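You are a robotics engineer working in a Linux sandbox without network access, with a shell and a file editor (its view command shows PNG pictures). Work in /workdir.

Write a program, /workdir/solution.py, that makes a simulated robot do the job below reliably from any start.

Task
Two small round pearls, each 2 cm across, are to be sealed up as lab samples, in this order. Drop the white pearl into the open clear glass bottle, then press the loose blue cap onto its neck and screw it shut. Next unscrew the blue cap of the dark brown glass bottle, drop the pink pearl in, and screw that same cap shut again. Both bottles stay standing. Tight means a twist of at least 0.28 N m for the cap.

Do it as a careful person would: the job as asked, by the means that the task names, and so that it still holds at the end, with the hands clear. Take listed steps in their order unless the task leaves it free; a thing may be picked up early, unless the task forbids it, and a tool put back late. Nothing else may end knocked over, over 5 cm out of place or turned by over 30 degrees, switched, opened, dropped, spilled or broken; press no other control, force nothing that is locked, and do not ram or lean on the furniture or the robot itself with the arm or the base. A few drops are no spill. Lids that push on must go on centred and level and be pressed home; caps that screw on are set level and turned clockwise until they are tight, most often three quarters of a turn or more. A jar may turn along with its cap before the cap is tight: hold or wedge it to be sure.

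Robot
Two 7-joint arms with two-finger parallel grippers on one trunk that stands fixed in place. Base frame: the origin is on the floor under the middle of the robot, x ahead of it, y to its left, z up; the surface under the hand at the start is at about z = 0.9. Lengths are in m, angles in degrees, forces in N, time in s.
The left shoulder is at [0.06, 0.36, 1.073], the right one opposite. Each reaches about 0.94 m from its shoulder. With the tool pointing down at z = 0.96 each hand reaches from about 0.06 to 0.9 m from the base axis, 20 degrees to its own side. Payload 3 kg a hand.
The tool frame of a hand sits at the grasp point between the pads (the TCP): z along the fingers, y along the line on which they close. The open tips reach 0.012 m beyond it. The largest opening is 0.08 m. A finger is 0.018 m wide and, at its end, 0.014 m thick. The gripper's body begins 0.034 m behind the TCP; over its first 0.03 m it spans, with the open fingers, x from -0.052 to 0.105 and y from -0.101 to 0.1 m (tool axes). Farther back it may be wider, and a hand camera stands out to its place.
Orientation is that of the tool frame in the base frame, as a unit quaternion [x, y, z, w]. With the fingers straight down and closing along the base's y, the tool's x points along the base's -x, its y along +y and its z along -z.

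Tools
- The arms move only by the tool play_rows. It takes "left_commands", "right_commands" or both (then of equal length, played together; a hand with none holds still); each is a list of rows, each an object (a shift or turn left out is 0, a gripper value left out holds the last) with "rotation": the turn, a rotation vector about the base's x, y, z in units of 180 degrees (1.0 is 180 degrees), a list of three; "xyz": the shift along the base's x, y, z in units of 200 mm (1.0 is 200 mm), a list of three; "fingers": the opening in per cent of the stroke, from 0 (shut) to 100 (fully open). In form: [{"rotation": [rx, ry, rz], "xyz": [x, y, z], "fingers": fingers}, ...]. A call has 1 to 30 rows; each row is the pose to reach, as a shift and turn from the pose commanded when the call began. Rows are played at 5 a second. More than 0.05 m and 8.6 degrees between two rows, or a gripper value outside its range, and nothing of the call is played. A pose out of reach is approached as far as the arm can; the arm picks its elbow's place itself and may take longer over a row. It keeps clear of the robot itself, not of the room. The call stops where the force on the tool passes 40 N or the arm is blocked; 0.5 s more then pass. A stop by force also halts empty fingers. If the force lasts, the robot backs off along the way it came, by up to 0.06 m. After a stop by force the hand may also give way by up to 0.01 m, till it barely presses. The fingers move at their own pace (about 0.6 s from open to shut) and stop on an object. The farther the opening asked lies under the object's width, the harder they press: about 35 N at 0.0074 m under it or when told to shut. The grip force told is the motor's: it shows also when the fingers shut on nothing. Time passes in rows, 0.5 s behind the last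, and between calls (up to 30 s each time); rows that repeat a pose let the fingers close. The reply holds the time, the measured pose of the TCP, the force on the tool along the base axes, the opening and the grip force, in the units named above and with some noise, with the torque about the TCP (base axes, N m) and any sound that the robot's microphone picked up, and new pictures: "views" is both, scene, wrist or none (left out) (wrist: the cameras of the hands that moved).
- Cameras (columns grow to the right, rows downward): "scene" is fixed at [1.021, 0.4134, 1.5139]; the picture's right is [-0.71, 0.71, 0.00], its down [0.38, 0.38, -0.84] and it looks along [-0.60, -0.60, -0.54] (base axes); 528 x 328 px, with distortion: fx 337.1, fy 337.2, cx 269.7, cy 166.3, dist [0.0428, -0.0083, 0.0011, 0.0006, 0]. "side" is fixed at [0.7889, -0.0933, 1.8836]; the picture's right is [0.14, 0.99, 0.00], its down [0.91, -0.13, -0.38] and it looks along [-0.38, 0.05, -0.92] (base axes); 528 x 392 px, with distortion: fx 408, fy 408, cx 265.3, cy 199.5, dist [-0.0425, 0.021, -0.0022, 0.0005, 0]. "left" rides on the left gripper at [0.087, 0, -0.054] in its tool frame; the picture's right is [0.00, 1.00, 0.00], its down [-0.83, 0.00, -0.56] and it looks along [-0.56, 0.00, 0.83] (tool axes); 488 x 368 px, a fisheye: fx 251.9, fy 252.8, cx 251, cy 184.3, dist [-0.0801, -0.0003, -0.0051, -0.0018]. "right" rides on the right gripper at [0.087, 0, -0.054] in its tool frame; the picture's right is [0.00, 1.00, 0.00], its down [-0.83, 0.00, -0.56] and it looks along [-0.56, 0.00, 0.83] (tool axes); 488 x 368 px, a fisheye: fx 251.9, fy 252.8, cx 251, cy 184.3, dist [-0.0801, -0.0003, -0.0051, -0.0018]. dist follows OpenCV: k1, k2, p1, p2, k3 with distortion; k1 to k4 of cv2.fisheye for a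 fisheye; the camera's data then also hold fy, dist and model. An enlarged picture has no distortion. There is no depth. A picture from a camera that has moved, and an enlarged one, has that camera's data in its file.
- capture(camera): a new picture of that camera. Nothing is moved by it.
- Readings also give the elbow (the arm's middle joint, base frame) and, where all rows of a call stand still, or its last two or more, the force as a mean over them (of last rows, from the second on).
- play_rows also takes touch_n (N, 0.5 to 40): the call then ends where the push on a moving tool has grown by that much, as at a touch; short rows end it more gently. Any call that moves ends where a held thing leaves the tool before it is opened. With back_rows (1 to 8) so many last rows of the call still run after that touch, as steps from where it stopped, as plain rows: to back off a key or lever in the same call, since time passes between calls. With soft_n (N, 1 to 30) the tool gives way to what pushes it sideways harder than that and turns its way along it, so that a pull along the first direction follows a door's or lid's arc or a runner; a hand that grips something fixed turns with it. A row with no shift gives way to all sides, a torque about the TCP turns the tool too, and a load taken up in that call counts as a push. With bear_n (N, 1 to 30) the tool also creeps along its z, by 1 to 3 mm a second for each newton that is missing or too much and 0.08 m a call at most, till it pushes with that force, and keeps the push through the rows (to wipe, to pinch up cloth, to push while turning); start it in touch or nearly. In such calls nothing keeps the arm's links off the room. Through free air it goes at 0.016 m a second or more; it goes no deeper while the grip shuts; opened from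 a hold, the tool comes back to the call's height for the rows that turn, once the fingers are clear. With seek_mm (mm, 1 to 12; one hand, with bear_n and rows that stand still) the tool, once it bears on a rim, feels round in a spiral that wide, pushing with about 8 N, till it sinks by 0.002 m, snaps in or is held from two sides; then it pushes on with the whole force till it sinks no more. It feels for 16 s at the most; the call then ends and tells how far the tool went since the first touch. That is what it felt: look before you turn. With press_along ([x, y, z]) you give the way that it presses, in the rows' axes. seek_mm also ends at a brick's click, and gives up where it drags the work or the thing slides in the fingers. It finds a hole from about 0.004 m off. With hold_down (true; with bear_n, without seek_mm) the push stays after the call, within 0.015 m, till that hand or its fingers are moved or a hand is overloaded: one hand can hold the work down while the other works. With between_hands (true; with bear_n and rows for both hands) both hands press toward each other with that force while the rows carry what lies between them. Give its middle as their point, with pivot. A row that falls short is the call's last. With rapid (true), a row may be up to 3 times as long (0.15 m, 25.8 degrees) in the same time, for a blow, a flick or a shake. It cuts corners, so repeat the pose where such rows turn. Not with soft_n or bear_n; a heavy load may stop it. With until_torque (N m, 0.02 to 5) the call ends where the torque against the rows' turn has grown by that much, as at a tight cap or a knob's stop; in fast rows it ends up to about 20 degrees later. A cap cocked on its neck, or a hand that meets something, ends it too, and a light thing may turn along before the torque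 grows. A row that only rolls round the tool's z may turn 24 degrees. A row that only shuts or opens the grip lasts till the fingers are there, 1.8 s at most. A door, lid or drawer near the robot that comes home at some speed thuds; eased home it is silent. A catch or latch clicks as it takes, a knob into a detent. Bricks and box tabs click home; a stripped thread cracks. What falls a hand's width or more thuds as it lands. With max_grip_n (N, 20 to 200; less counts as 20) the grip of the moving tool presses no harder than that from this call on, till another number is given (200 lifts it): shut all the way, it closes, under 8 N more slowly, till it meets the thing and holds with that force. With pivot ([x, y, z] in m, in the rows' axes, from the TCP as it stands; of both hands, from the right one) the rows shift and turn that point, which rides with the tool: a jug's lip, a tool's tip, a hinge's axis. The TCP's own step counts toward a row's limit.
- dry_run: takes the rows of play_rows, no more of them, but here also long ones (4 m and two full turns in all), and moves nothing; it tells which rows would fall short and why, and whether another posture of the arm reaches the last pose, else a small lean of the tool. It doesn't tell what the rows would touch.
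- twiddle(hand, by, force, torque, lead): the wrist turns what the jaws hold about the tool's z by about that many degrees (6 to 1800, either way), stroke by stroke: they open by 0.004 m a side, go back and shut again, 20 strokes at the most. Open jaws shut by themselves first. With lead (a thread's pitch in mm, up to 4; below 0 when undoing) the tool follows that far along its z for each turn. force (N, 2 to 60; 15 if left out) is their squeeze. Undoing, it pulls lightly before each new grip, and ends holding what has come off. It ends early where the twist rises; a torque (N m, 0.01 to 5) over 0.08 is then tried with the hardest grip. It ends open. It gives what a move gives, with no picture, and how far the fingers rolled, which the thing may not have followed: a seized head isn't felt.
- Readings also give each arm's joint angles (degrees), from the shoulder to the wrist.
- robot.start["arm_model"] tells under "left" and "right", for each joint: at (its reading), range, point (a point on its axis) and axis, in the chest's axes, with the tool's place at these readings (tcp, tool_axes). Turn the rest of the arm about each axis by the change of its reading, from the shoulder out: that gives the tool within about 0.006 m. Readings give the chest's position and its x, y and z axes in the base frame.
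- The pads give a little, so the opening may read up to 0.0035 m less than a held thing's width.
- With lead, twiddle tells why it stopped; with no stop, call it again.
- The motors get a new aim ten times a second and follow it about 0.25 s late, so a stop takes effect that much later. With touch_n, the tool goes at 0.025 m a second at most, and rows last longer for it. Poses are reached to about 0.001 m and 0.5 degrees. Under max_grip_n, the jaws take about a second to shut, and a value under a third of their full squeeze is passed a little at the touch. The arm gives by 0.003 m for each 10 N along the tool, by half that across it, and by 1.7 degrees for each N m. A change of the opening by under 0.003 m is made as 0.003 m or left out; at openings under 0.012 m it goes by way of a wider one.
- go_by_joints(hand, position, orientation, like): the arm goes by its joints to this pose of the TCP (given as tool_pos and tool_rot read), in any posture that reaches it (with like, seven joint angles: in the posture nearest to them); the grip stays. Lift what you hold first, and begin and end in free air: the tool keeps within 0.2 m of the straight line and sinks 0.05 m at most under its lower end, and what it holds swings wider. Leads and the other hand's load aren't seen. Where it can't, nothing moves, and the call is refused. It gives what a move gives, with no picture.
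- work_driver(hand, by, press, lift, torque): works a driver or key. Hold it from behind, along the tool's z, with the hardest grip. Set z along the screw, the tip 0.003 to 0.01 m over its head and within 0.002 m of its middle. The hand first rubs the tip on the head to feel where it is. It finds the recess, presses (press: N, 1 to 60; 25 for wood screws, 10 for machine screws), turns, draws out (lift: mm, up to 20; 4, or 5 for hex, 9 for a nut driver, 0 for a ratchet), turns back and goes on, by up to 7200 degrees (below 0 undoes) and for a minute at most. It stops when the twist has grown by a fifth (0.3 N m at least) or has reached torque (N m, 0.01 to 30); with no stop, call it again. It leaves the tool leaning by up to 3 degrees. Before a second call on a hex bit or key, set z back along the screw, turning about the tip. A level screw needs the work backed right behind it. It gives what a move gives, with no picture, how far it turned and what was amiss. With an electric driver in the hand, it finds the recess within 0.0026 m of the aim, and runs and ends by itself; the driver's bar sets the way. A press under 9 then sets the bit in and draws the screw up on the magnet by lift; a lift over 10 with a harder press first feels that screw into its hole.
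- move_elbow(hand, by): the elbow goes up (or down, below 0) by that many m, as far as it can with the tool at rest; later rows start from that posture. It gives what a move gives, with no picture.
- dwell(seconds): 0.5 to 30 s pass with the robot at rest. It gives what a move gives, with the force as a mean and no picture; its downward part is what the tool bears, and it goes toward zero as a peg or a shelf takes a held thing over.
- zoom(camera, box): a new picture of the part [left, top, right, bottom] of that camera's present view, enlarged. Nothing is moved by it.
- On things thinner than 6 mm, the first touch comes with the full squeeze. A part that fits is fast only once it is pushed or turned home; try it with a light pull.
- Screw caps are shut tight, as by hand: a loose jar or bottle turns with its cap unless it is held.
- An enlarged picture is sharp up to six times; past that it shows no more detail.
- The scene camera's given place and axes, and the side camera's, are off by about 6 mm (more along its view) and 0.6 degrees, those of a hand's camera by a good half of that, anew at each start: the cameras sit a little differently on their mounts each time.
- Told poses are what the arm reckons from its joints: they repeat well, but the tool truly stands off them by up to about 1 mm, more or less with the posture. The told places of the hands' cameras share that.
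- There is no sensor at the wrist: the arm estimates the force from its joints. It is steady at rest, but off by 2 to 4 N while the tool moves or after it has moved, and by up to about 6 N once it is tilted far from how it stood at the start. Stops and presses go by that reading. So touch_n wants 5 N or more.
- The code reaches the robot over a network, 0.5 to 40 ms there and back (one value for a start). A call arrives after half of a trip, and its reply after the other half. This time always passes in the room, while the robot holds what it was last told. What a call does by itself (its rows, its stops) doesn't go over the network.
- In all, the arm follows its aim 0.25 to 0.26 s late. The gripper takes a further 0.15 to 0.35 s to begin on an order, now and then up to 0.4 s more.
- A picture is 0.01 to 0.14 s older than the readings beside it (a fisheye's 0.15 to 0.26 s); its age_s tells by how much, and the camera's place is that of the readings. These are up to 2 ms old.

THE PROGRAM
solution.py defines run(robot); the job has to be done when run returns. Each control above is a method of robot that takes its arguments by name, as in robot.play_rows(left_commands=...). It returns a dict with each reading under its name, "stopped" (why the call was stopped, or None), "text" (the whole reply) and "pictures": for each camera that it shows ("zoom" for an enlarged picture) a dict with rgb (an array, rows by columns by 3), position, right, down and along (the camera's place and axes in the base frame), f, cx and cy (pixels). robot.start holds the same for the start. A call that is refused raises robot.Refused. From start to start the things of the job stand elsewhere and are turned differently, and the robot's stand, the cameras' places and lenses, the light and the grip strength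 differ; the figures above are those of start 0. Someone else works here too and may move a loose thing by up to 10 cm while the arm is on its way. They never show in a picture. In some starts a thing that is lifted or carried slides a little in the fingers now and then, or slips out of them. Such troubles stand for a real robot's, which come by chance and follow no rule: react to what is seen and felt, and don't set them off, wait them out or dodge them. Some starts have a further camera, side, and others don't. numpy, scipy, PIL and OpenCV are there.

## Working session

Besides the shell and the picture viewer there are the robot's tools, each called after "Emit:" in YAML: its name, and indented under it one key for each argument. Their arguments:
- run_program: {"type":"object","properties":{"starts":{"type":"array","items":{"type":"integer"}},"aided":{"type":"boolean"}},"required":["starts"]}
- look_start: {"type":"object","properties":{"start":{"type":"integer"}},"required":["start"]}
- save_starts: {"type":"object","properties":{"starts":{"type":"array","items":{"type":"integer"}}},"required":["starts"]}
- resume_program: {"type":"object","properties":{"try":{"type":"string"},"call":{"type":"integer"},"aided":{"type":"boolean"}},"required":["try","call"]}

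Start 0 reads:
time_s: 0.0
left_tool_pos: [0.4686, 0.1269, 1.2511]
left_tool_rot: [-0.001, 1.0, -0.001, 0.0]
left_wrist_force: [0.0, 0.0, 0.0]
left_ft_torque: [0.0, 0.0, 0.0]
left_width: 0.08
left_grasp_force: 0.0
left_joint angles: [15.1, -16.1, 12.3, 109.3, 3.5, 86.5, 26.8]
left_elbow: [0.0449, 0.3458, 1.399]
right_tool_pos: [0.5447, -0.2973, 1.3418]
right_tool_rot: [-0.001, 1.0, 0.0, 0.0]
right_wrist_force: [0.0, 0.0, 0.0]
right_ft_torque: [0.0, 0.0, 0.0]
right_width: 0.08
right_grasp_force: 0.1
right_joint angles: [4.8, -7.9, 2.3, 87.3, 0.3, 100.6, 7.0]
right_elbow: [0.0982, -0.3539, 1.397]
chest position: [0.0001, 0.0, 1.0729]
chest axes: [[1.0, 0.0004, 0.0], [-0.0004, 1.0, 0.0], [0.0, 0.0, 1.0]]
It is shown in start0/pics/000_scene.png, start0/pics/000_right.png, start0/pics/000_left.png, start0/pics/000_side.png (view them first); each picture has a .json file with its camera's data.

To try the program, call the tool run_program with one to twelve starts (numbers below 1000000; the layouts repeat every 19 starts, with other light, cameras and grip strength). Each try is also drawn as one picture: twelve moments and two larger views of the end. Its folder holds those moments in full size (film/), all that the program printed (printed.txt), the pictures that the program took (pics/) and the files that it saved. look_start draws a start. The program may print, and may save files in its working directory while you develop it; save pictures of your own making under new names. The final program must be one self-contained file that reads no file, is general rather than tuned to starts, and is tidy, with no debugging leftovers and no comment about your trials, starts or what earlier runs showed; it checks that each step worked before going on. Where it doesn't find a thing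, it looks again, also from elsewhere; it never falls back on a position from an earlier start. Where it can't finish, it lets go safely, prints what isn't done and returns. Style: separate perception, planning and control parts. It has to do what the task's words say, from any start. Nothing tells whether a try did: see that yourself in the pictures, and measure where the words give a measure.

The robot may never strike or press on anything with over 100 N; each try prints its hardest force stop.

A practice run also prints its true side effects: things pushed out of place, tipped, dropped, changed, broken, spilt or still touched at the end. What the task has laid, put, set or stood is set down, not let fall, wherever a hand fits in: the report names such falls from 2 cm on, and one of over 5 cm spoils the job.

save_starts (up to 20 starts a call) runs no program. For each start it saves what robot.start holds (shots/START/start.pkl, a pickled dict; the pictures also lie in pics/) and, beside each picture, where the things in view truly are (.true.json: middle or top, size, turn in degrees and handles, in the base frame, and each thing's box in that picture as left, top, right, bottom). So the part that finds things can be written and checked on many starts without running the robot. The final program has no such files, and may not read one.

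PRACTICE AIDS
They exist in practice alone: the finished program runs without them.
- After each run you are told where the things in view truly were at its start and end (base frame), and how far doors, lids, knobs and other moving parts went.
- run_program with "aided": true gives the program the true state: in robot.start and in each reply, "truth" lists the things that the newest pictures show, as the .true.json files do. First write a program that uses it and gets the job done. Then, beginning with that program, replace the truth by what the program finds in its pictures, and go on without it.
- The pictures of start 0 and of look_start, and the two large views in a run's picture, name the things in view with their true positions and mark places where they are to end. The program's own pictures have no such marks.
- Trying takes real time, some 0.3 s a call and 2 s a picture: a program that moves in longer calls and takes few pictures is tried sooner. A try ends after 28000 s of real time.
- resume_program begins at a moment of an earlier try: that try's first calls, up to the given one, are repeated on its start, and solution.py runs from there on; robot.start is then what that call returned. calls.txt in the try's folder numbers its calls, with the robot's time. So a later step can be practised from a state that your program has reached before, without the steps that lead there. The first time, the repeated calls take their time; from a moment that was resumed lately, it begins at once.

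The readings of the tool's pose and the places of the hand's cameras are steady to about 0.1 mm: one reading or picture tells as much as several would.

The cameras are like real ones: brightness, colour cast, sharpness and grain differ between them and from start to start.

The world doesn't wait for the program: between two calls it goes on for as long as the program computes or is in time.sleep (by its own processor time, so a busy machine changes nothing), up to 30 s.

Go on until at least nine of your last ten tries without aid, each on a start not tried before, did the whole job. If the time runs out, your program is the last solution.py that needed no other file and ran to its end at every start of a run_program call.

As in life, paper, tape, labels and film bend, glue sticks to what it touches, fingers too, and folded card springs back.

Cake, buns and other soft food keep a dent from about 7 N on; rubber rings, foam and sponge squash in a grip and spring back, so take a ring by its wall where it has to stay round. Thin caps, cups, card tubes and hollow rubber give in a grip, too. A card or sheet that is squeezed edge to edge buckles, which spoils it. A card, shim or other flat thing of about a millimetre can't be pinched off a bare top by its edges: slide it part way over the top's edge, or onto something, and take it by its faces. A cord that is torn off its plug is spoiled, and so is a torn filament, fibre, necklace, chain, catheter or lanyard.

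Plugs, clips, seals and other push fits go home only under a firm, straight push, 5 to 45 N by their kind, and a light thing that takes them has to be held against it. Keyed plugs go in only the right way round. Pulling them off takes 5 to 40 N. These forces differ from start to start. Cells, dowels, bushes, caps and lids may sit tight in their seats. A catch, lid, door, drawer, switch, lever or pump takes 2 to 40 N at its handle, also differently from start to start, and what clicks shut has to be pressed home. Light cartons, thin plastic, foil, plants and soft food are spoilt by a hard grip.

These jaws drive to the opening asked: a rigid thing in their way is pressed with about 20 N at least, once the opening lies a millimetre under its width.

```bash
cd /workdir; ls -laR . | head -60; cat start0/pics/*.json; nproc; free -g; python3 -c "import sys,numpy,scipy,cv2,PIL;print(sys.version,numpy.__version__,scipy.__version__,cv2.__version__)"; pip list 2>/dev/null
```

```text
.:
total 16
drwxr-xr-x  4 agent agent 4096 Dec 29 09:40 .
drwxr-xr-x 22 root  root  4096 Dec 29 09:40 ..
drwxr-xr-x  2 agent agent 4096 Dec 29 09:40 pics
drwxr-xr-x  3 agent agent 4096 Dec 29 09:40 start0

./pics:
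total 8
drwxr-xr-x 2 agent agent 4096 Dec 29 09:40 .
drwxr-xr-x 4 agent agent 4096 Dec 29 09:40 ..

./start0:
total 12
drwxr-xr-x 3 agent agent 4096 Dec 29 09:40 .
drwxr-xr-x 4 agent agent 4096 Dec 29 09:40 ..
drwxr-xr-x 2 agent agent 4096 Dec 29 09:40 pics

./start0/pics:
total 1208
drwxr-xr-x 2 agent agent   4096 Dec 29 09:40 .
drwxr-xr-x 3 agent agent   4096 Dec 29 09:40 ..
-rw-r--r-- 1 agent agent    271 Jan  1  1970 000_left.json
-rw-r--r-- 1 agent agent 306681 Jan  1  1970 000_left.png
-rw-r--r-- 1 agent agent    275 Jan  1  1970 000_right.json
-rw-r--r-- 1 agent agent 252074 Jan  1  1970 000_right.png
-rw-r--r-- 1 agent agent    272 Jan  1  1970 000_scene.json
-rw-r--r-- 1 agent agent 324134 Jan  1  1970 000_scene.png
-rw-r--r-- 1 agent agent    276 Jan  1  1970 000_side.json
-rw-r--r-- 1 agent agent 319548 Jan  1  1970 000_side.png
{"position": [0.382, 0.1277, 1.305], "right": [-0.0018, 1.0, -0.0013], "down": [0.8265, 0.0022, 0.5629], "along": [0.5629, -0.0, -0.8265], "f": 251.9, "cx": 251.0, "cy": 184.3, "fy": 252.8, "dist": [-0.0801, -0.0003, -0.0051, -0.0018], "model": "fisheye", "age_s": 0.209}{"position": [0.4576, -0.2978, 1.3955], "right": [-0.0024, 1.0, -0.0004], "down": [0.8269, 0.0023, 0.5624], "along": [0.5624, 0.001, -0.8269], "f": 251.9, "cx": 251.0, "cy": 184.3, "fy": 252.8, "dist": [-0.0801, -0.0003, -0.0051, -0.0018], "model": "fisheye", "age_s": 0.187}{"position": [1.021, 0.4134, 1.5139], "right": [-0.7078, 0.7064, 0.0], "down": [0.3792, 0.38, -0.8437], "along": [-0.596, -0.5972, -0.5368], "f": 337.1, "cx": 269.7, "cy": 166.3, "fy": 337.2, "dist": [0.0428, -0.0083, 0.0011, 0.0006, 0], "model": "radial", "age_s": 0.064}{"position": [0.7889, -0.0933, 1.8836], "right": [0.1425, 0.9898, 0.0], "down": [0.9142, -0.1316, -0.3832], "along": [-0.3793, 0.0546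, -0.9237], "f": 408.0, "cx": 265.3, "cy": 199.5, "fy": 408.0, "dist": [-0.0425, 0.021, -0.0022, 0.0005, 0], "model": "radial", "age_s": 0.051}2
               total        used        free      shared  buff/cache   available
Mem:               3           0           3           0           0           3
Swap:              0           0           0
3.13.15 (main, Aug  5 2026, 12:25:43) [GCC 15.3.0] 2.3.5 1.16.1 4.12.0
```

View /workdir/start0/pics/000_scene.png

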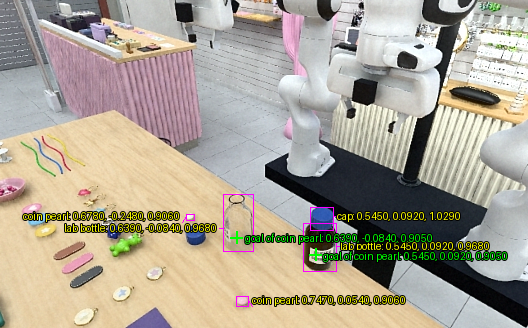

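View /workdir/start0/pics/000_side.png

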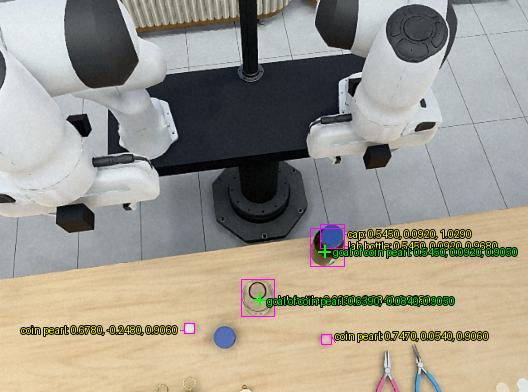

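View /workdir/start0/pics/000_left.png

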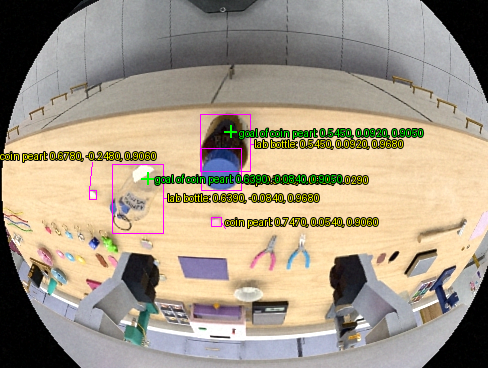

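View /workdir/start0/pics/000_right.png

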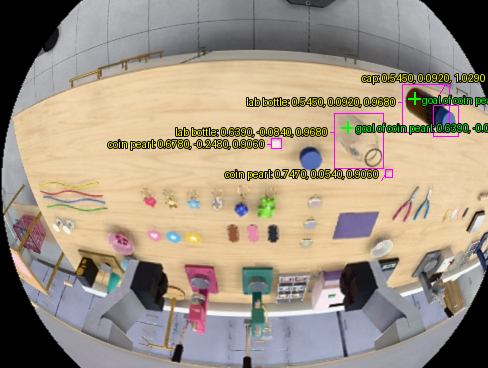

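Emit:
save_starts:
  starts: [0,1,2,3,4,5,6,7,8,9,10,11,12,13,14,15,16,17,18]

```text
shots/0: start.pkl, pics/000_scene.true.json, pics/000_right.true.json, pics/000_left.true.json, pics/000_side.true.json
shots/1: start.pkl, pics/000_scene.true.json, pics/000_right.true.json, pics/000_left.true.json, pics/000_side.true.json
shots/2: start.pkl, pics/000_scene.true.json, pics/000_right.true.json, pics/000_left.true.json, pics/000_side.true.json
shots/3: start.pkl, pics/000_scene.true.json, pics/000_right.true.json, pics/000_left.true.json, pics/000_side.true.json
shots/4: start.pkl, pics/000_scene.true.json, pics/000_right.true.json, pics/000_left.true.json, pics/000_side.true.json
shots/5: start.pkl, pics/000_scene.true.json, pics/000_right.true.json, pics/000_left.true.json, pics/000_side.true.json
shots/6: start.pkl, pics/000_scene.true.json, pics/000_right.true.json, pics/000_left.true.json, pics/000_side.true.json
shots/7: start.pkl, pics/000_scene.true.json, pics/000_right.true.json, pics/000_left.true.json, pics/000_side.true.json
shots/8: start.pkl, pics/000_scene.true.json, pics/000_right.true.json, pics/000_left.true.json, pics/000_side.true.json
shots/9: start.pkl, pics/000_scene.true.json, pics/000_right.true.json, pics/000_left.true.json, pics/000_side.true.json
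shots/10: start.pkl, pics/000_scene.true.json, pics/000_right.true.json, pics/000_left.true.json, pics/000_side.true.json
shots/11: start.pkl, pics/000_scene.true.json, pics/000_right.true.json, pics/000_left.true.json, pics/000_side.true.json
shots/12: start.pkl, pics/000_scene.true.json, pics/000_right.true.json, pics/000_left.true.json, pics/000_side.true.json
shots/13: start.pkl, pics/000_scene.true.json, pics/000_right.true.json, pics/000_left.true.json, pics/000_side.true.json
shots/14: start.pkl, pics/000_scene.true.json, pics/000_right.true.json, pics/000_left.true.json, pics/000_side.true.json
shots/15: start.pkl, pics/000_scene.true.json, pics/000_right.true.json, pics/000_left.true.json, pics/000_side.true.json
shots/16: start.pkl, pics/000_scene.true.json, pics/000_right.true.json, pics/000_left.true.json, pics/000_side.true.json
shots/17: start.pkl, pics/000_scene.true.json, pics/000_right.true.json, pics/000_left.true.json, pics/000_side.true.json
shots/18: start.pkl, pics/000_scene.true.json, pics/000_right.true.json, pics/000_left.true.json, pics/000_side.true.json
```

```bash
cd /workdir; ls shots/0 shots/0/pics; cat shots/0/pics/000_scene.true.json; echo; cat shots/0/pics/000_right.true.json; echo; python3 -c "
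import pickle
s=pickle.load(open('shots/0/start.pkl','rb'))
for k,v in s.items():
    if k=='pictures':
        for c,p in v.items(): print(c,{a:(b if a!='rgb' else b.shape) for a,b in p.items()})
    else: print(k,':',v)
"
```

```text
shots/0:
pics
start.pkl

shots/0/pics:
000_left.json
000_left.png
000_left.true.json
000_right.json
000_right.png
000_right.true.json
000_scene.json
000_scene.png
000_scene.true.json
000_side.json
000_side.png
000_side.true.json
{"time_s": 0.0, "things": [{"name": "coin pearl", "centre": [0.678, -0.248, 0.906], "size": [0.021, 0.02, 0.012], "yaw": -150.0, "tilt": 0, "foot_top_z": [0.9, 0.912], "box": [186, 214, 194, 220]}, {"name": "lab bottle", "top": [0.639, -0.084, 0.905], "size": [0.048, 0.048], "yaw": 58.0}, {"name": "lab bottle", "centre": [0.639, -0.084, 0.968], "size": [0.07, 0.07, 0.136], "yaw": 58.0, "tilt": 0, "foot_top_z": [0.9, 1.036], "box": [223, 194, 253, 251]}, {"name": "lab bottle", "centre": [0.545, 0.092, 0.968], "size": [0.07, 0.07, 0.136], "yaw": 141.0, "tilt": 0, "foot_top_z": [0.9, 1.036], "box": [303, 223, 336, 271]}, {"name": "coin pearl", "centre": [0.747, 0.054, 0.906], "size": [0.021, 0.02, 0.012], "yaw": 135.0, "tilt": 0, "foot_top_z": [0.9, 0.912], "box": [236, 296, 248, 306]}, {"name": "lab bottle", "top": [0.545, 0.092, 0.905], "size": [0.048, 0.048], "yaw": 141.0}, {"name": "cap", "centre": [0.545, 0.092, 1.029], "size": [0.047, 0.047, 0.026], "yaw": 141.0, "tilt": 0, "foot_top_z": [1.016, 1.042], "box": [310, 207, 333, 230]}]}
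{"time_s": 0.0, "things": [{"name": "coin pearl", "centre": [0.678, -0.248, 0.906], "size": [0.021, 0.02, 0.012], "yaw": -150.0, "tilt": 0, "foot_top_z": [0.9, 0.912], "box": [271, 138, 281, 148]}, {"name": "lab bottle", "top": [0.639, -0.084, 0.905], "size": [0.048, 0.048], "yaw": 58.0}, {"name": "lab bottle", "centre": [0.639, -0.084, 0.968], "size": [0.07, 0.07, 0.136], "yaw": 58.0, "tilt": 0, "foot_top_z": [0.9, 1.036], "box": [334, 113, 383, 168]}, {"name": "lab bottle", "centre": [0.545, 0.092, 0.968], "size": [0.07, 0.07, 0.136], "yaw": 141.0, "tilt": 0, "foot_top_z": [0.9, 1.036], "box": [402, 84, 449, 132]}, {"name": "coin pearl", "centre": [0.747, 0.054, 0.906], "size": [0.021, 0.02, 0.012], "yaw": 135.0, "tilt": 0, "foot_top_z": [0.9, 0.912], "box": [385, 169, 392, 177]}, {"name": "lab bottle", "top": [0.545, 0.092, 0.905], "size": [0.048, 0.048], "yaw": 141.0}, {"name": "cap", "centre": [0.545, 0.092, 1.029], "size": [0.047, 0.047, 0.026], "yaw": 141.0, "tilt": 0, "foot_top_z": [1.016, 1.042], "box": [433, 105, 458, 136]}]}
stopped : None
text : time_s: 0.0
left_tool_pos: [0.4686, 0.1269, 1.2511]
left_tool_rot: [-0.001, 1.0, -0.001, 0.0]
left_wrist_force: [0.0, 0.0, 0.0]
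left_ft_torque: [0.0, 0.0, 0.0]
left_width: 0.08
left_grasp_force: 0.0
left_joint angles: [15.1, -16.1, 12.3, 109.3, 3.5, 86.5, 26.8]
left_elbow: [0.0449, 0.3458, 1.399]
right_tool_pos: [0.5447, -0.2973, 1.3418]
right_tool_rot: [-0.001, 1.0, 0.0, 0.0]
right_wrist_force: [0.0, 0.0, 0.0]
right_ft_torque: [0.0, 0.0, 0.0]
right_width: 0.08
right_grasp_force: 0.1
right_joint angles: [4.8, -7.9, 2.3, 87.3, 0.3, 100.6, 7.0]
right_elbow: [0.0982, -0.3539, 1.397]
chest position: [0.0001, 0.0, 1.0729]
chest axes: [[1.0, 0.0004, 0.0], [-0.0004, 1.0, 0.0], [0.0, 0.0, 1.0]]
time_s : 0.0
left_tool_pos : [0.4686, 0.1269, 1.2511]
left_tool_rot : [-0.001, 1.0, -0.001, 0.0]
left_wrist_force : [0.0, 0.0, 0.0]
left_ft_torque : [0.0, 0.0, 0.0]
left_width : 0.08
left_grasp_force : 0.0
left_joint angles : [15.1, -16.1, 12.3, 109.3, 3.5, 86.5, 26.8]
left_elbow : [0.0449, 0.3458, 1.399]
right_tool_pos : [0.5447, -0.2973, 1.3418]
right_tool_rot : [-0.001, 1.0, 0.0, 0.0]
right_wrist_force : [0.0, 0.0, 0.0]
right_ft_torque : [0.0, 0.0, 0.0]
right_width : 0.08
right_grasp_force : 0.1
right_joint angles : [4.8, -7.9, 2.3, 87.3, 0.3, 100.6, 7.0]
right_elbow : [0.0982, -0.3539, 1.397]
chest position : [0.0001, 0.0, 1.0729]
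chest axes : [[1.0, 0.0004, 0.0], [-0.0004, 1.0, 0.0], [0.0, 0.0, 1.0]]
scene {'position': array([1.021 , 0.4134, 1.5139]), 'right': array([-0.7078,  0.7064,  0.    ]), 'down': array([ 0.3792,  0.38  , -0.8437]), 'along': array([-0.596 , -0.5972, -0.5368]), 'f': 337.1, 'cx': 269.7, 'cy': 166.3, 'fy': 337.2, 'dist': array([ 0.0428, -0.0083,  0.0011,  0.0006,  0.    ]), 'model': 'radial', 'age_s': 0.064, 'rgb': (328, 528, 3)}
right {'position': array([ 0.4576, -0.2978,  1.3955]), 'right': array([-2.4e-03,  1.0e+00, -4.0e-04]), 'down': array([0.8269, 0.0023, 0.5624]), 'along': array([ 0.5624,  0.001 , -0.8269]), 'f': 251.9, 'cx': 251.0, 'cy': 184.3, 'fy': 252.8, 'dist': array([-0.0801, -0.0003, -0.0051, -0.0018]), 'model': 'fisheye', 'age_s': 0.187, 'rgb': (368, 488, 3)}
left {'position': array([0.382 , 0.1277, 1.305 ]), 'right': array([-0.0018,  1.    , -0.0013]), 'down': array([0.8265, 0.0022, 0.5629]), 'along': array([ 0.5629, -0.    , -0.8265]), 'f': 251.9, 'cx': 251.0, 'cy': 184.3, 'fy': 252.8, 'dist': array([-0.0801, -0.0003, -0.0051, -0.0018]), 'model': 'fisheye', 'age_s': 0.209, 'rgb': (368, 488, 3)}
side {'position': array([ 0.7889, -0.0933,  1.8836]), 'right': array([0.1425, 0.9898, 0.    ]), 'down': array([ 0.9142, -0.1316, -0.3832]), 'along': array([-0.3793,  0.0546, -0.9237]), 'f': 408.0, 'cx': 265.3, 'cy': 199.5, 'fy': 408.0, 'dist': array([-0.0425,  0.021 , -0.0022,  0.0005,  0.    ]), 'model': 'radial', 'age_s': 0.051, 'rgb': (392, 528, 3)}
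arm_model : {'left': {'at': [15.1, -16.13, 12.31, 109.26, 3.46, 86.48, 26.76], 'range': [[-164.0, 164.0], [-99.0, 99.0], [-164.0, 164.0], [6.0, 174.0], [-164.0, 164.0], [-33.0, 179.0], [-209.0, 119.0]], 'point': [[0.06, 0.36, 0.0], [0.06, 0.36, 0.0], [-0.0248, 0.3829, 0.3036], [0.0454, 0.3457, 0.326], [0.39, 0.1667, 0.3849], [0.39, 0.1667, 0.3849], [0.4686, 0.127, 0.278]], 'axis': [[0.0, 0.0, -1.0], [0.2605, 0.9655, 0.0], [0.2683, -0.0724, -0.9606], [0.4523, 0.8899, 0.0592], [-0.8915, 0.449, 0.0606], [0.4498, 0.8931, -0.001], [-0.0002, 0.0012, 1.0]], 'slides': [False, False, False, False, False, False, False], 'tcp': [0.4686, 0.1268, 0.178], 'tool_axes': [[-1.0, -0.0005, -0.0002], [-0.0005, 1.0, -0.0012], [0.0002, -0.0012, -1.0]]}, 'right': {'at': [4.78, -7.88, 2.27, 87.3, 0.31, 100.62, 7.04], 'range': [[-164.0, 164.0], [-99.0, 99.0], [-164.0, 164.0], [6.0, 174.0], [-164.0, 164.0], [-33.0, 179.0], [-209.0, 119.0]], 'point': [[0.06, -0.36, 0.0], [0.06, -0.36, 0.0], [0.0168, -0.3636, 0.313], [0.0979, -0.3535, 0.3243], [0.4574, -0.3084, 0.4759], [0.4574, -0.3084, 0.4759], [0.5447, -0.2975, 0.3689]], 'axis': [[0.0, 0.0, 1.0], [-0.0834, 0.9965, 0.0], [-0.1367, -0.0114, 0.9905], [-0.1224, 0.9925, -0.0054], [0.9755, 0.1213, 0.1836], [-0.1234, 0.9924, -0.0001], [-0.0006, -0.0001, -1.0]], 'slides': [False, False, False, False, False, False, False], 'tcp': [0.5446, -0.2975, 0.2689], 'tool_axes': [[-1.0, -0.0008, 0.0006], [-0.0008, 1.0, -0.0001], [-0.0006, -0.0001, -1.0]]}}
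```

```bash
cd /workdir; python3 -c "
import pickle,json,glob
for i in range(19):
    s=pickle.load(open(f'shots/{i}/start.pkl','rb'))
    print(i, s['left_tool_pos'], s['right_tool_pos'], s['chest position'], s['chest axes'][0], list(s['pictures']), s['pictures']['scene']['position'], s['pictures'].get('side',{}).get('position'), s['pictures']['left']['f'], s['pictures']['left']['rgb'].shape)
    seen={}
    for f in glob.glob(f'shots/{i}/pics/*.true.json'):
        for t in json.load(open(f))['things']:
            if 'centre' in t: seen[(t['name'],tuple(t['centre']))]=t
    for k,t in sorted(seen.items()): print('    ',t['name'],t['centre'],t['size'],t['yaw'],t['foot_top_z'])
"
```

```text
0 [0.4686, 0.1269, 1.2511] [0.5447, -0.2973, 1.3418] [0.0001, 0.0, 1.0729] [1.0, 0.0004, 0.0] ['scene', 'right', 'left', 'side'] [1.021  0.4134 1.5139] [ 0.7889 -0.0933  1.8836] 251.9 (368, 488, 3)
     cap [0.545, 0.092, 1.029] [0.047, 0.047, 0.026] 141.0 [1.016, 1.042]
     coin pearl [0.678, -0.248, 0.906] [0.021, 0.02, 0.012] -150.0 [0.9, 0.912]
     coin pearl [0.747, 0.054, 0.906] [0.021, 0.02, 0.012] 135.0 [0.9, 0.912]
     lab bottle [0.545, 0.092, 0.968] [0.07, 0.07, 0.136] 141.0 [0.9, 1.036]
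     lab bottle [0.639, -0.084, 0.968] [0.07, 0.07, 0.136] 58.0 [0.9, 1.036]
1 [0.5902, 0.2753, 1.3043] [0.521, -0.1805, 1.3384] [0.0001, -0.0001, 1.0729] [1.0, 0.0, 0.0] ['scene', 'right', 'left', 'side'] [1.0791 0.0163 1.7266] [ 0.607  -0.0502  2.2922] 251.9 (368, 488, 3)
     cap [0.544, 0.147, 1.029] [0.047, 0.047, 0.026] -94.0 [1.016, 1.042]
     coin pearl [0.552, -0.287, 0.906] [0.021, 0.02, 0.012] -86.0 [0.9, 0.912]
     coin pearl [0.745, 0.06, 0.906] [0.021, 0.02, 0.012] -13.0 [0.9, 0.912]
     lab bottle [0.544, 0.147, 0.968] [0.07, 0.07, 0.136] -94.0 [0.9, 1.036]
     lab bottle [0.658, 0.087, 0.968] [0.07, 0.07, 0.136] -159.0 [0.9, 1.036]
2 [0.4802, 0.0677, 1.2892] [0.5559, -0.3984, 1.2483] [0.0001, -0.0001, 1.073] [1.0, 0.0, 0.0] ['scene', 'right', 'left', 'side'] [1.435  0.0481 2.0656] [ 0.6697 -0.3327  2.0003] 251.9 (368, 488, 3)
     cap [0.608, -0.009, 1.029] [0.047, 0.047, 0.026] -160.0 [1.016, 1.042]
     cap [0.71, -0.32, 0.913] [0.047, 0.047, 0.026] 90.0 [0.9, 0.926]
     coin pearl [0.626, -0.377, 0.906] [0.021, 0.02, 0.012] -141.0 [0.9, 0.912]
     coin pearl [0.798, 0.313, 0.906] [0.021, 0.02, 0.012] -51.0 [0.9, 0.912]
     dice keyring [0.826, -0.472, 0.909] [0.033, 0.083, 0.028] 83.0 [0.887, 0.931]
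     lab bottle [0.585, -0.212, 0.968] [0.07, 0.07, 0.136] 98.0 [0.9, 1.036]
     lab bottle [0.608, -0.009, 0.968] [0.07, 0.07, 0.136] -160.0 [0.9, 1.036]
     resin bear keyring [0.832, -0.41, 0.915] [0.047, 0.108, 0.031] 83.0 [0.891, 0.939]
3 [0.461, 0.1527, 1.3331] [0.5583, -0.2195, 1.3245] [-0.0, -0.0002, 1.0729] [1.0, 0.0, 0.0] ['scene', 'right', 'left', 'side'] [0.9144 0.6434 1.6127] [ 0.7356 -0.3338  2.3061] 251.9 (368, 488, 3)
     cap [0.625, 0.354, 1.029] [0.047, 0.047, 0.026] -88.0 [1.016, 1.042]
     cap [0.71, -0.22, 0.913] [0.047, 0.047, 0.026] 90.0 [0.9, 0.926]
     coin pearl [0.605, -0.115, 0.906] [0.021, 0.02, 0.012] 147.0 [0.9, 0.912]
     coin pearl [0.651, 0.25, 0.906] [0.021, 0.02, 0.012] 90.0 [0.9, 0.912]
     lab bottle [0.569, -0.324, 0.968] [0.07, 0.07, 0.136] 48.0 [0.9, 1.036]
     lab bottle [0.625, 0.354, 0.968] [0.07, 0.07, 0.136] -88.0 [0.9, 1.036]
4 [0.4533, 0.3506, 1.2571] [0.5446, -0.1515, 1.2671] [0.0, 0.0002, 1.073] [1.0, 0.0, 0.0] ['scene', 'right', 'left', 'side'] [ 0.2417 -0.5307  1.5299] [0.4171 0.0651 1.9291] 251.9 (368, 488, 3)
     cap [0.62, 0.343, 1.029] [0.047, 0.047, 0.026] 110.0 [1.016, 1.042]
     cap [0.71, -0.17, 0.913] [0.047, 0.047, 0.026] 90.0 [0.9, 0.926]
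     coin pearl [0.599, -0.108, 0.906] [0.021, 0.02, 0.012] 122.0 [0.9, 0.912]
     coin pearl [0.873, 0.126, 0.906] [0.021, 0.02, 0.012] -68.0 [0.9, 0.912]
     lab bottle [0.572, 0.087, 0.968] [0.07, 0.07, 0.136] -51.0 [0.9, 1.036]
     lab bottle [0.62, 0.343, 0.968] [0.07, 0.07, 0.136] 110.0 [0.9, 1.036]
5 [0.5646, 0.2904, 1.2827] [0.5215, -0.2425, 1.3263] [-0.0001, -0.0, 1.0728] [1.0, 0.0004, 0.0] ['scene', 'right', 'left', 'side'] [0.8977 0.0151 2.0489] [0.3432 0.2778 2.0489] 251.9 (368, 488, 3)
     cap [0.746, 0.041, 1.029] [0.047, 0.047, 0.026] 50.0 [1.016, 1.042]
     coin pearl [0.587, -0.397, 0.906] [0.021, 0.02, 0.012] -83.0 [0.9, 0.912]
     coin pearl [0.763, 0.46, 0.906] [0.021, 0.02, 0.012] -10.0 [0.9, 0.912]
     lab bottle [0.598, -0.026, 0.968] [0.07, 0.07, 0.136] 38.0 [0.9, 1.036]
     lab bottle [0.746, 0.041, 0.968] [0.07, 0.07, 0.136] 50.0 [0.9, 1.036]
6 [0.5274, 0.1586, 1.2989] [0.574, -0.2478, 1.3189] [0.0, 0.0, 1.0729] [1.0, 0.0, 0.0] ['scene', 'right', 'left', 'side'] [1.2847 0.3839 2.0827] [ 0.7627 -0.1842  2.3326] 251.9 (368, 488, 3)
     cap [0.682, -0.044, 1.029] [0.047, 0.047, 0.026] -174.0 [1.016, 1.042]
     cap [0.71, -0.22, 0.913] [0.047, 0.047, 0.026] 90.0 [0.9, 0.926]
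     coin pearl [0.599, -0.16, 0.906] [0.021, 0.02, 0.012] -108.0 [0.9, 0.912]
     coin pearl [0.748, 0.412, 0.906] [0.021, 0.02, 0.012] 28.0 [0.9, 0.912]
     lab bottle [0.533, -0.066, 0.968] [0.07, 0.07, 0.136] -17.0 [0.9, 1.036]
     lab bottle [0.682, -0.044, 0.968] [0.07, 0.07, 0.136] -174.0 [0.9, 1.036]
7 [0.6156, 0.3294, 1.2983] [0.5092, -0.1372, 1.3529] [0.0001, -0.0, 1.073] [1.0, 0.0, 0.0] ['scene', 'right', 'left', 'side'] [1.033  0.5067 1.7768] [ 0.6169 -0.051   1.9908] 251.9 (368, 488, 3)
     cap [0.722, 0.098, 1.029] [0.047, 0.047, 0.026] -66.0 [1.016, 1.042]
     coin pearl [0.623, 0.078, 0.906] [0.021, 0.02, 0.012] 122.0 [0.9, 0.912]
     coin pearl [0.816, 0.395, 0.906] [0.021, 0.02, 0.012] 158.0 [0.9, 0.912]
     lab bottle [0.722, 0.098, 0.968] [0.07, 0.07, 0.136] -66.0 [0.9, 1.036]
     lab bottle [0.745, -0.047, 0.968] [0.07, 0.07, 0.136] 161.0 [0.9, 1.036]
8 [0.4974, 0.1999, 1.2787] [0.5734, -0.1744, 1.3064] [-0.0, -0.0002, 1.0728] [1.0, 0.0004, 0.0] ['scene', 'right', 'left', 'side'] [1.1104 0.6406 1.5879] [ 0.8307 -0.0784  1.9897] 251.9 (368, 488, 3)
     cap [0.573, 0.186, 1.029] [0.047, 0.047, 0.026] -65.0 [1.016, 1.042]
     cap [0.71, -0.17, 0.913] [0.047, 0.047, 0.026] 90.0 [0.9, 0.926]
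     coin pearl [0.52, -0.216, 0.906] [0.021, 0.02, 0.012] 121.0 [0.9, 0.912]
     coin pearl [0.826, 0.383, 0.906] [0.021, 0.02, 0.012] 172.0 [0.9, 0.912]
     lab bottle [0.573, 0.186, 0.968] [0.07, 0.07, 0.136] -65.0 [0.9, 1.036]
     lab bottle [0.663, -0.046, 0.968] [0.07, 0.07, 0.136] 12.0 [0.9, 1.036]
9 [0.5773, 0.2854, 1.2654] [0.4757, -0.0963, 1.3564] [-0.0001, 0.0001, 1.0728] [1.0, 0.0, 0.0] ['scene', 'right', 'left', 'side'] [1.3168 0.4207 1.587 ] [ 0.5688 -0.209   1.9984] 251.9 (368, 488, 3)
     cap [0.751, 0.224, 1.029] [0.047, 0.047, 0.026] 125.0 [1.016, 1.042]
     coin pearl [0.517, 0.021, 0.906] [0.021, 0.02, 0.012] -145.0 [0.9, 0.912]
     coin pearl [0.789, 0.517, 0.906] [0.021, 0.02, 0.012] 74.0 [0.9, 0.912]
     lab bottle [0.619, -0.084, 0.968] [0.07, 0.07, 0.136] -71.0 [0.9, 1.036]
     lab bottle [0.751, 0.224, 0.968] [0.07, 0.07, 0.136] 125.0 [0.9, 1.036]
10 [0.5272, 0.1834, 1.3424] [0.5657, -0.2402, 1.3291] [-0.0, -0.0, 1.0731] [1.0, 0.0, 0.0] ['scene', 'right', 'left', 'side'] [1.2267 0.3738 1.5707] [ 0.7003 -0.2342  1.93  ] 251.9 (368, 488, 3)
     cap [0.567, 0.27, 1.029] [0.047, 0.047, 0.026] 93.0 [1.016, 1.042]
     cap [0.71, -0.17, 0.913] [0.047, 0.047, 0.026] 90.0 [0.9, 0.926]
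     coin pearl [0.61, -0.231, 0.906] [0.021, 0.02, 0.012] -158.0 [0.9, 0.912]
     coin pearl [0.868, 0.167, 0.906] [0.021, 0.02, 0.012] -150.0 [0.9, 0.912]
     lab bottle [0.545, -0.161, 0.968] [0.07, 0.07, 0.136] -90.0 [0.9, 1.036]
     lab bottle [0.567, 0.27, 0.968] [0.07, 0.07, 0.136] 93.0 [0.9, 1.036]
11 [0.4536, 0.1723, 1.3307] [0.5603, -0.1654, 1.2565] [-0.0002, 0.0001, 1.073] [1.0, 0.0, 0.0] ['scene', 'right', 'left', 'side'] [ 0.8056 -0.5519  1.7739] [0.7888 0.3229 1.9774] 251.9 (368, 488, 3)
     cap [0.604, 0.107, 1.029] [0.047, 0.047, 0.026] 117.0 [1.016, 1.042]
     cap [0.71, -0.27, 0.913] [0.047, 0.047, 0.026] 90.0 [0.9, 0.926]
     coin pearl [0.601, -0.006, 0.906] [0.021, 0.02, 0.012] -175.0 [0.9, 0.912]
     coin pearl [0.822, 0.38, 0.906] [0.021, 0.02, 0.012] 70.0 [0.9, 0.912]
     lab bottle [0.604, 0.107, 0.968] [0.07, 0.07, 0.136] 117.0 [0.9, 1.036]
     lab bottle [0.714, -0.072, 0.968] [0.07, 0.07, 0.136] 77.0 [0.9, 1.036]
12 [0.4841, 0.1783, 1.2983] [0.4608, -0.1514, 1.3329] [0.0001, 0.0, 1.0732] [1.0, 0.0, 0.0] ['scene', 'right', 'left', 'side'] [ 0.8135 -0.6958  1.6084] [ 0.5715 -0.013   2.0612] 251.9 (368, 488, 3)
     cap [0.611, 0.144, 1.029] [0.047, 0.047, 0.026] 8.0 [1.016, 1.042]
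     coin pearl [0.572, -0.054, 0.906] [0.021, 0.02, 0.012] 172.0 [0.9, 0.912]
     coin pearl [0.852, 0.401, 0.906] [0.021, 0.02, 0.012] 149.0 [0.9, 0.912]
     lab bottle [0.547, -0.226, 0.968] [0.07, 0.07, 0.136] 134.0 [0.9, 1.036]
     lab bottle [0.611, 0.144, 0.968] [0.07, 0.07, 0.136] 8.0 [0.9, 1.036]
13 [0.54, 0.0892, 1.2793] [0.508, -0.3327, 1.2681] [0.0002, -0.0001, 1.0731] [1.0, 0.0, 0.0] ['scene', 'right', 'left', 'side'] [0.8909 0.9457 1.9051] [ 0.5686 -0.1013  2.0407] 251.9 (368, 488, 3)
     cap [0.622, -0.019, 1.029] [0.047, 0.047, 0.026] 161.0 [1.016, 1.042]
     cap [0.71, -0.27, 0.913] [0.047, 0.047, 0.026] 90.0 [0.9, 0.926]
     coin pearl [0.551, -0.151, 0.906] [0.021, 0.02, 0.012] 161.0 [0.9, 0.912]
     coin pearl [0.751, 0.354, 0.906] [0.021, 0.02, 0.012] 70.0 [0.9, 0.912]
     lab bottle [0.55, -0.3, 0.968] [0.07, 0.07, 0.136] 157.0 [0.9, 1.036]
     lab bottle [0.622, -0.019, 0.968] [0.07, 0.07, 0.136] 161.0 [0.9, 1.036]
14 [0.4479, 0.1855, 1.2895] [0.5954, -0.2122, 1.2622] [0.0002, 0.0001, 1.0729] [1.0, 0.0004, 0.0] ['scene', 'right', 'left', 'side'] [1.1582 0.5088 1.6242] [ 0.5987 -0.163   2.0031] 251.9 (368, 488, 3)
     cap [0.539, 0.218, 1.029] [0.047, 0.047, 0.026] 5.0 [1.016, 1.042]
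     cap [0.71, -0.22, 0.913] [0.047, 0.047, 0.026] 90.0 [0.9, 0.926]
     coin pearl [0.672, -0.088, 0.906] [0.021, 0.02, 0.012] -34.0 [0.9, 0.912]
     coin pearl [0.826, 0.34, 0.906] [0.021, 0.02, 0.012] -92.0 [0.9, 0.912]
     lab bottle [0.539, 0.218, 0.968] [0.07, 0.07, 0.136] 5.0 [0.9, 1.036]
     lab bottle [0.542, -0.091, 0.968] [0.07, 0.07, 0.136] 65.0 [0.9, 1.036]
     resin bear keyring [0.832, -0.31, 0.915] [0.047, 0.108, 0.031] 83.0 [0.891, 0.939]
     resin pendant [0.84, -0.19, 0.902] [0.036, 0.036, 0.005] 90.0 [0.9, 0.905]
15 [0.4665, 0.3325, 1.3399] [0.5546, -0.0795, 1.2903] [-0.0002, -0.0001, 1.073] [1.0, 0.0, 0.0] ['scene', 'right', 'left', 'side'] [1.1672 0.9257 1.9298] [0.823  0.1573 2.015 ] 251.9 (368, 488, 3)
     cap [0.577, 0.192, 1.029] [0.047, 0.047, 0.026] -126.0 [1.016, 1.042]
     cap [0.71, -0.17, 0.913] [0.047, 0.047, 0.026] 90.0 [0.9, 0.926]
     coin pearl [0.621, -0.111, 0.906] [0.021, 0.02, 0.012] 65.0 [0.9, 0.912]
     coin pearl [0.743, 0.52, 0.906] [0.021, 0.02, 0.012] 143.0 [0.9, 0.912]
     lab bottle [0.538, 0.055, 0.968] [0.07, 0.07, 0.136] -116.0 [0.9, 1.036]
     lab bottle [0.577, 0.192, 0.968] [0.07, 0.07, 0.136] -126.0 [0.9, 1.036]
16 [0.527, 0.2686, 1.2576] [0.5467, -0.1915, 1.3427] [0.0002, -0.0001, 1.073] [1.0, 0.0, 0.0] ['scene', 'right', 'left', 'side'] [1.289  0.3194 1.6505] [0.7548 0.012  2.0135] 251.9 (368, 488, 3)
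     cap [0.687, -0.048, 1.029] [0.047, 0.047, 0.026] 96.0 [1.016, 1.042]
     coin pearl [0.543, -0.166, 0.906] [0.021, 0.02, 0.012] -113.0 [0.9, 0.912]
     coin pearl [0.857, 0.392, 0.906] [0.021, 0.02, 0.012] 134.0 [0.9, 0.912]
     lab bottle [0.623, 0.063, 0.968] [0.07, 0.07, 0.136] -99.0 [0.9, 1.036]
     lab bottle [0.687, -0.048, 0.968] [0.07, 0.07, 0.136] 96.0 [0.9, 1.036]
17 [0.6063, 0.2617, 1.2727] [0.4414, -0.202, 1.3462] [0.0001, 0.0002, 1.0732] [1.0, 0.0, 0.0] ['scene', 'right', 'left', 'side'] [0.2919 0.7259 1.6052] [ 0.5086 -0.1151  2.0127] 251.9 (368, 488, 3)
     cap [0.575, 0.213, 1.029] [0.047, 0.047, 0.026] -102.0 [1.016, 1.042]
     coin pearl [0.566, -0.138, 0.906] [0.021, 0.02, 0.012] 156.0 [0.9, 0.912]
     coin pearl [0.764, 0.327, 0.906] [0.021, 0.02, 0.012] 114.0 [0.9, 0.912]
     flat-nose pliers [0.774, 0.178, 0.905] [0.132, 0.033, 0.01] 170.0 [0.9, 0.91]Traceback (most recent call last):
  File "<string>", line 10, in <module>
    for k,t in sorted(seen.items()): print('    ',t['name'],t['centre'],t['size'],t['yaw'],t['foot_top_z'])
                                                                        ~^^^^^^^^
KeyError: 'size'
```

```bash
cd /workdir; mkdir -p view; cat > mont.py <<'E'
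import sys,pickle,numpy as np,cv2
def mont(ims,cols,scale=1):
    h=max(i.shape[0] for i in ims);w=max(i.shape[1] for i in ims)
    rows=(len(ims)+cols-1)//cols
    out=np.zeros((rows*h,cols*w,3),np.uint8)
    for k,i in enumerate(ims):
        out[(k//cols)*h:(k//cols)*h+i.shape[0],(k%cols)*w:(k%cols)*w+i.shape[1]]=i
    if scale!=1: out=cv2.resize(out,None,fx=scale,fy=scale,interpolation=cv2.INTER_CUBIC)
    return out
if __name__=='__main__':
    for cam in ['scene','left','right']:
        for j,rng in enumerate([range(0,9),range(9,19)]):
            ims=[pickle.load(open(f'shots/{i}/start.pkl','rb'))['pictures'][cam]['rgb'][:,:,::-1] for i in rng]
            cv2.imwrite(f'view/{cam}{j}.png',mont(ims,3))
E
python3 mont.py
```

```text
(no output)
```

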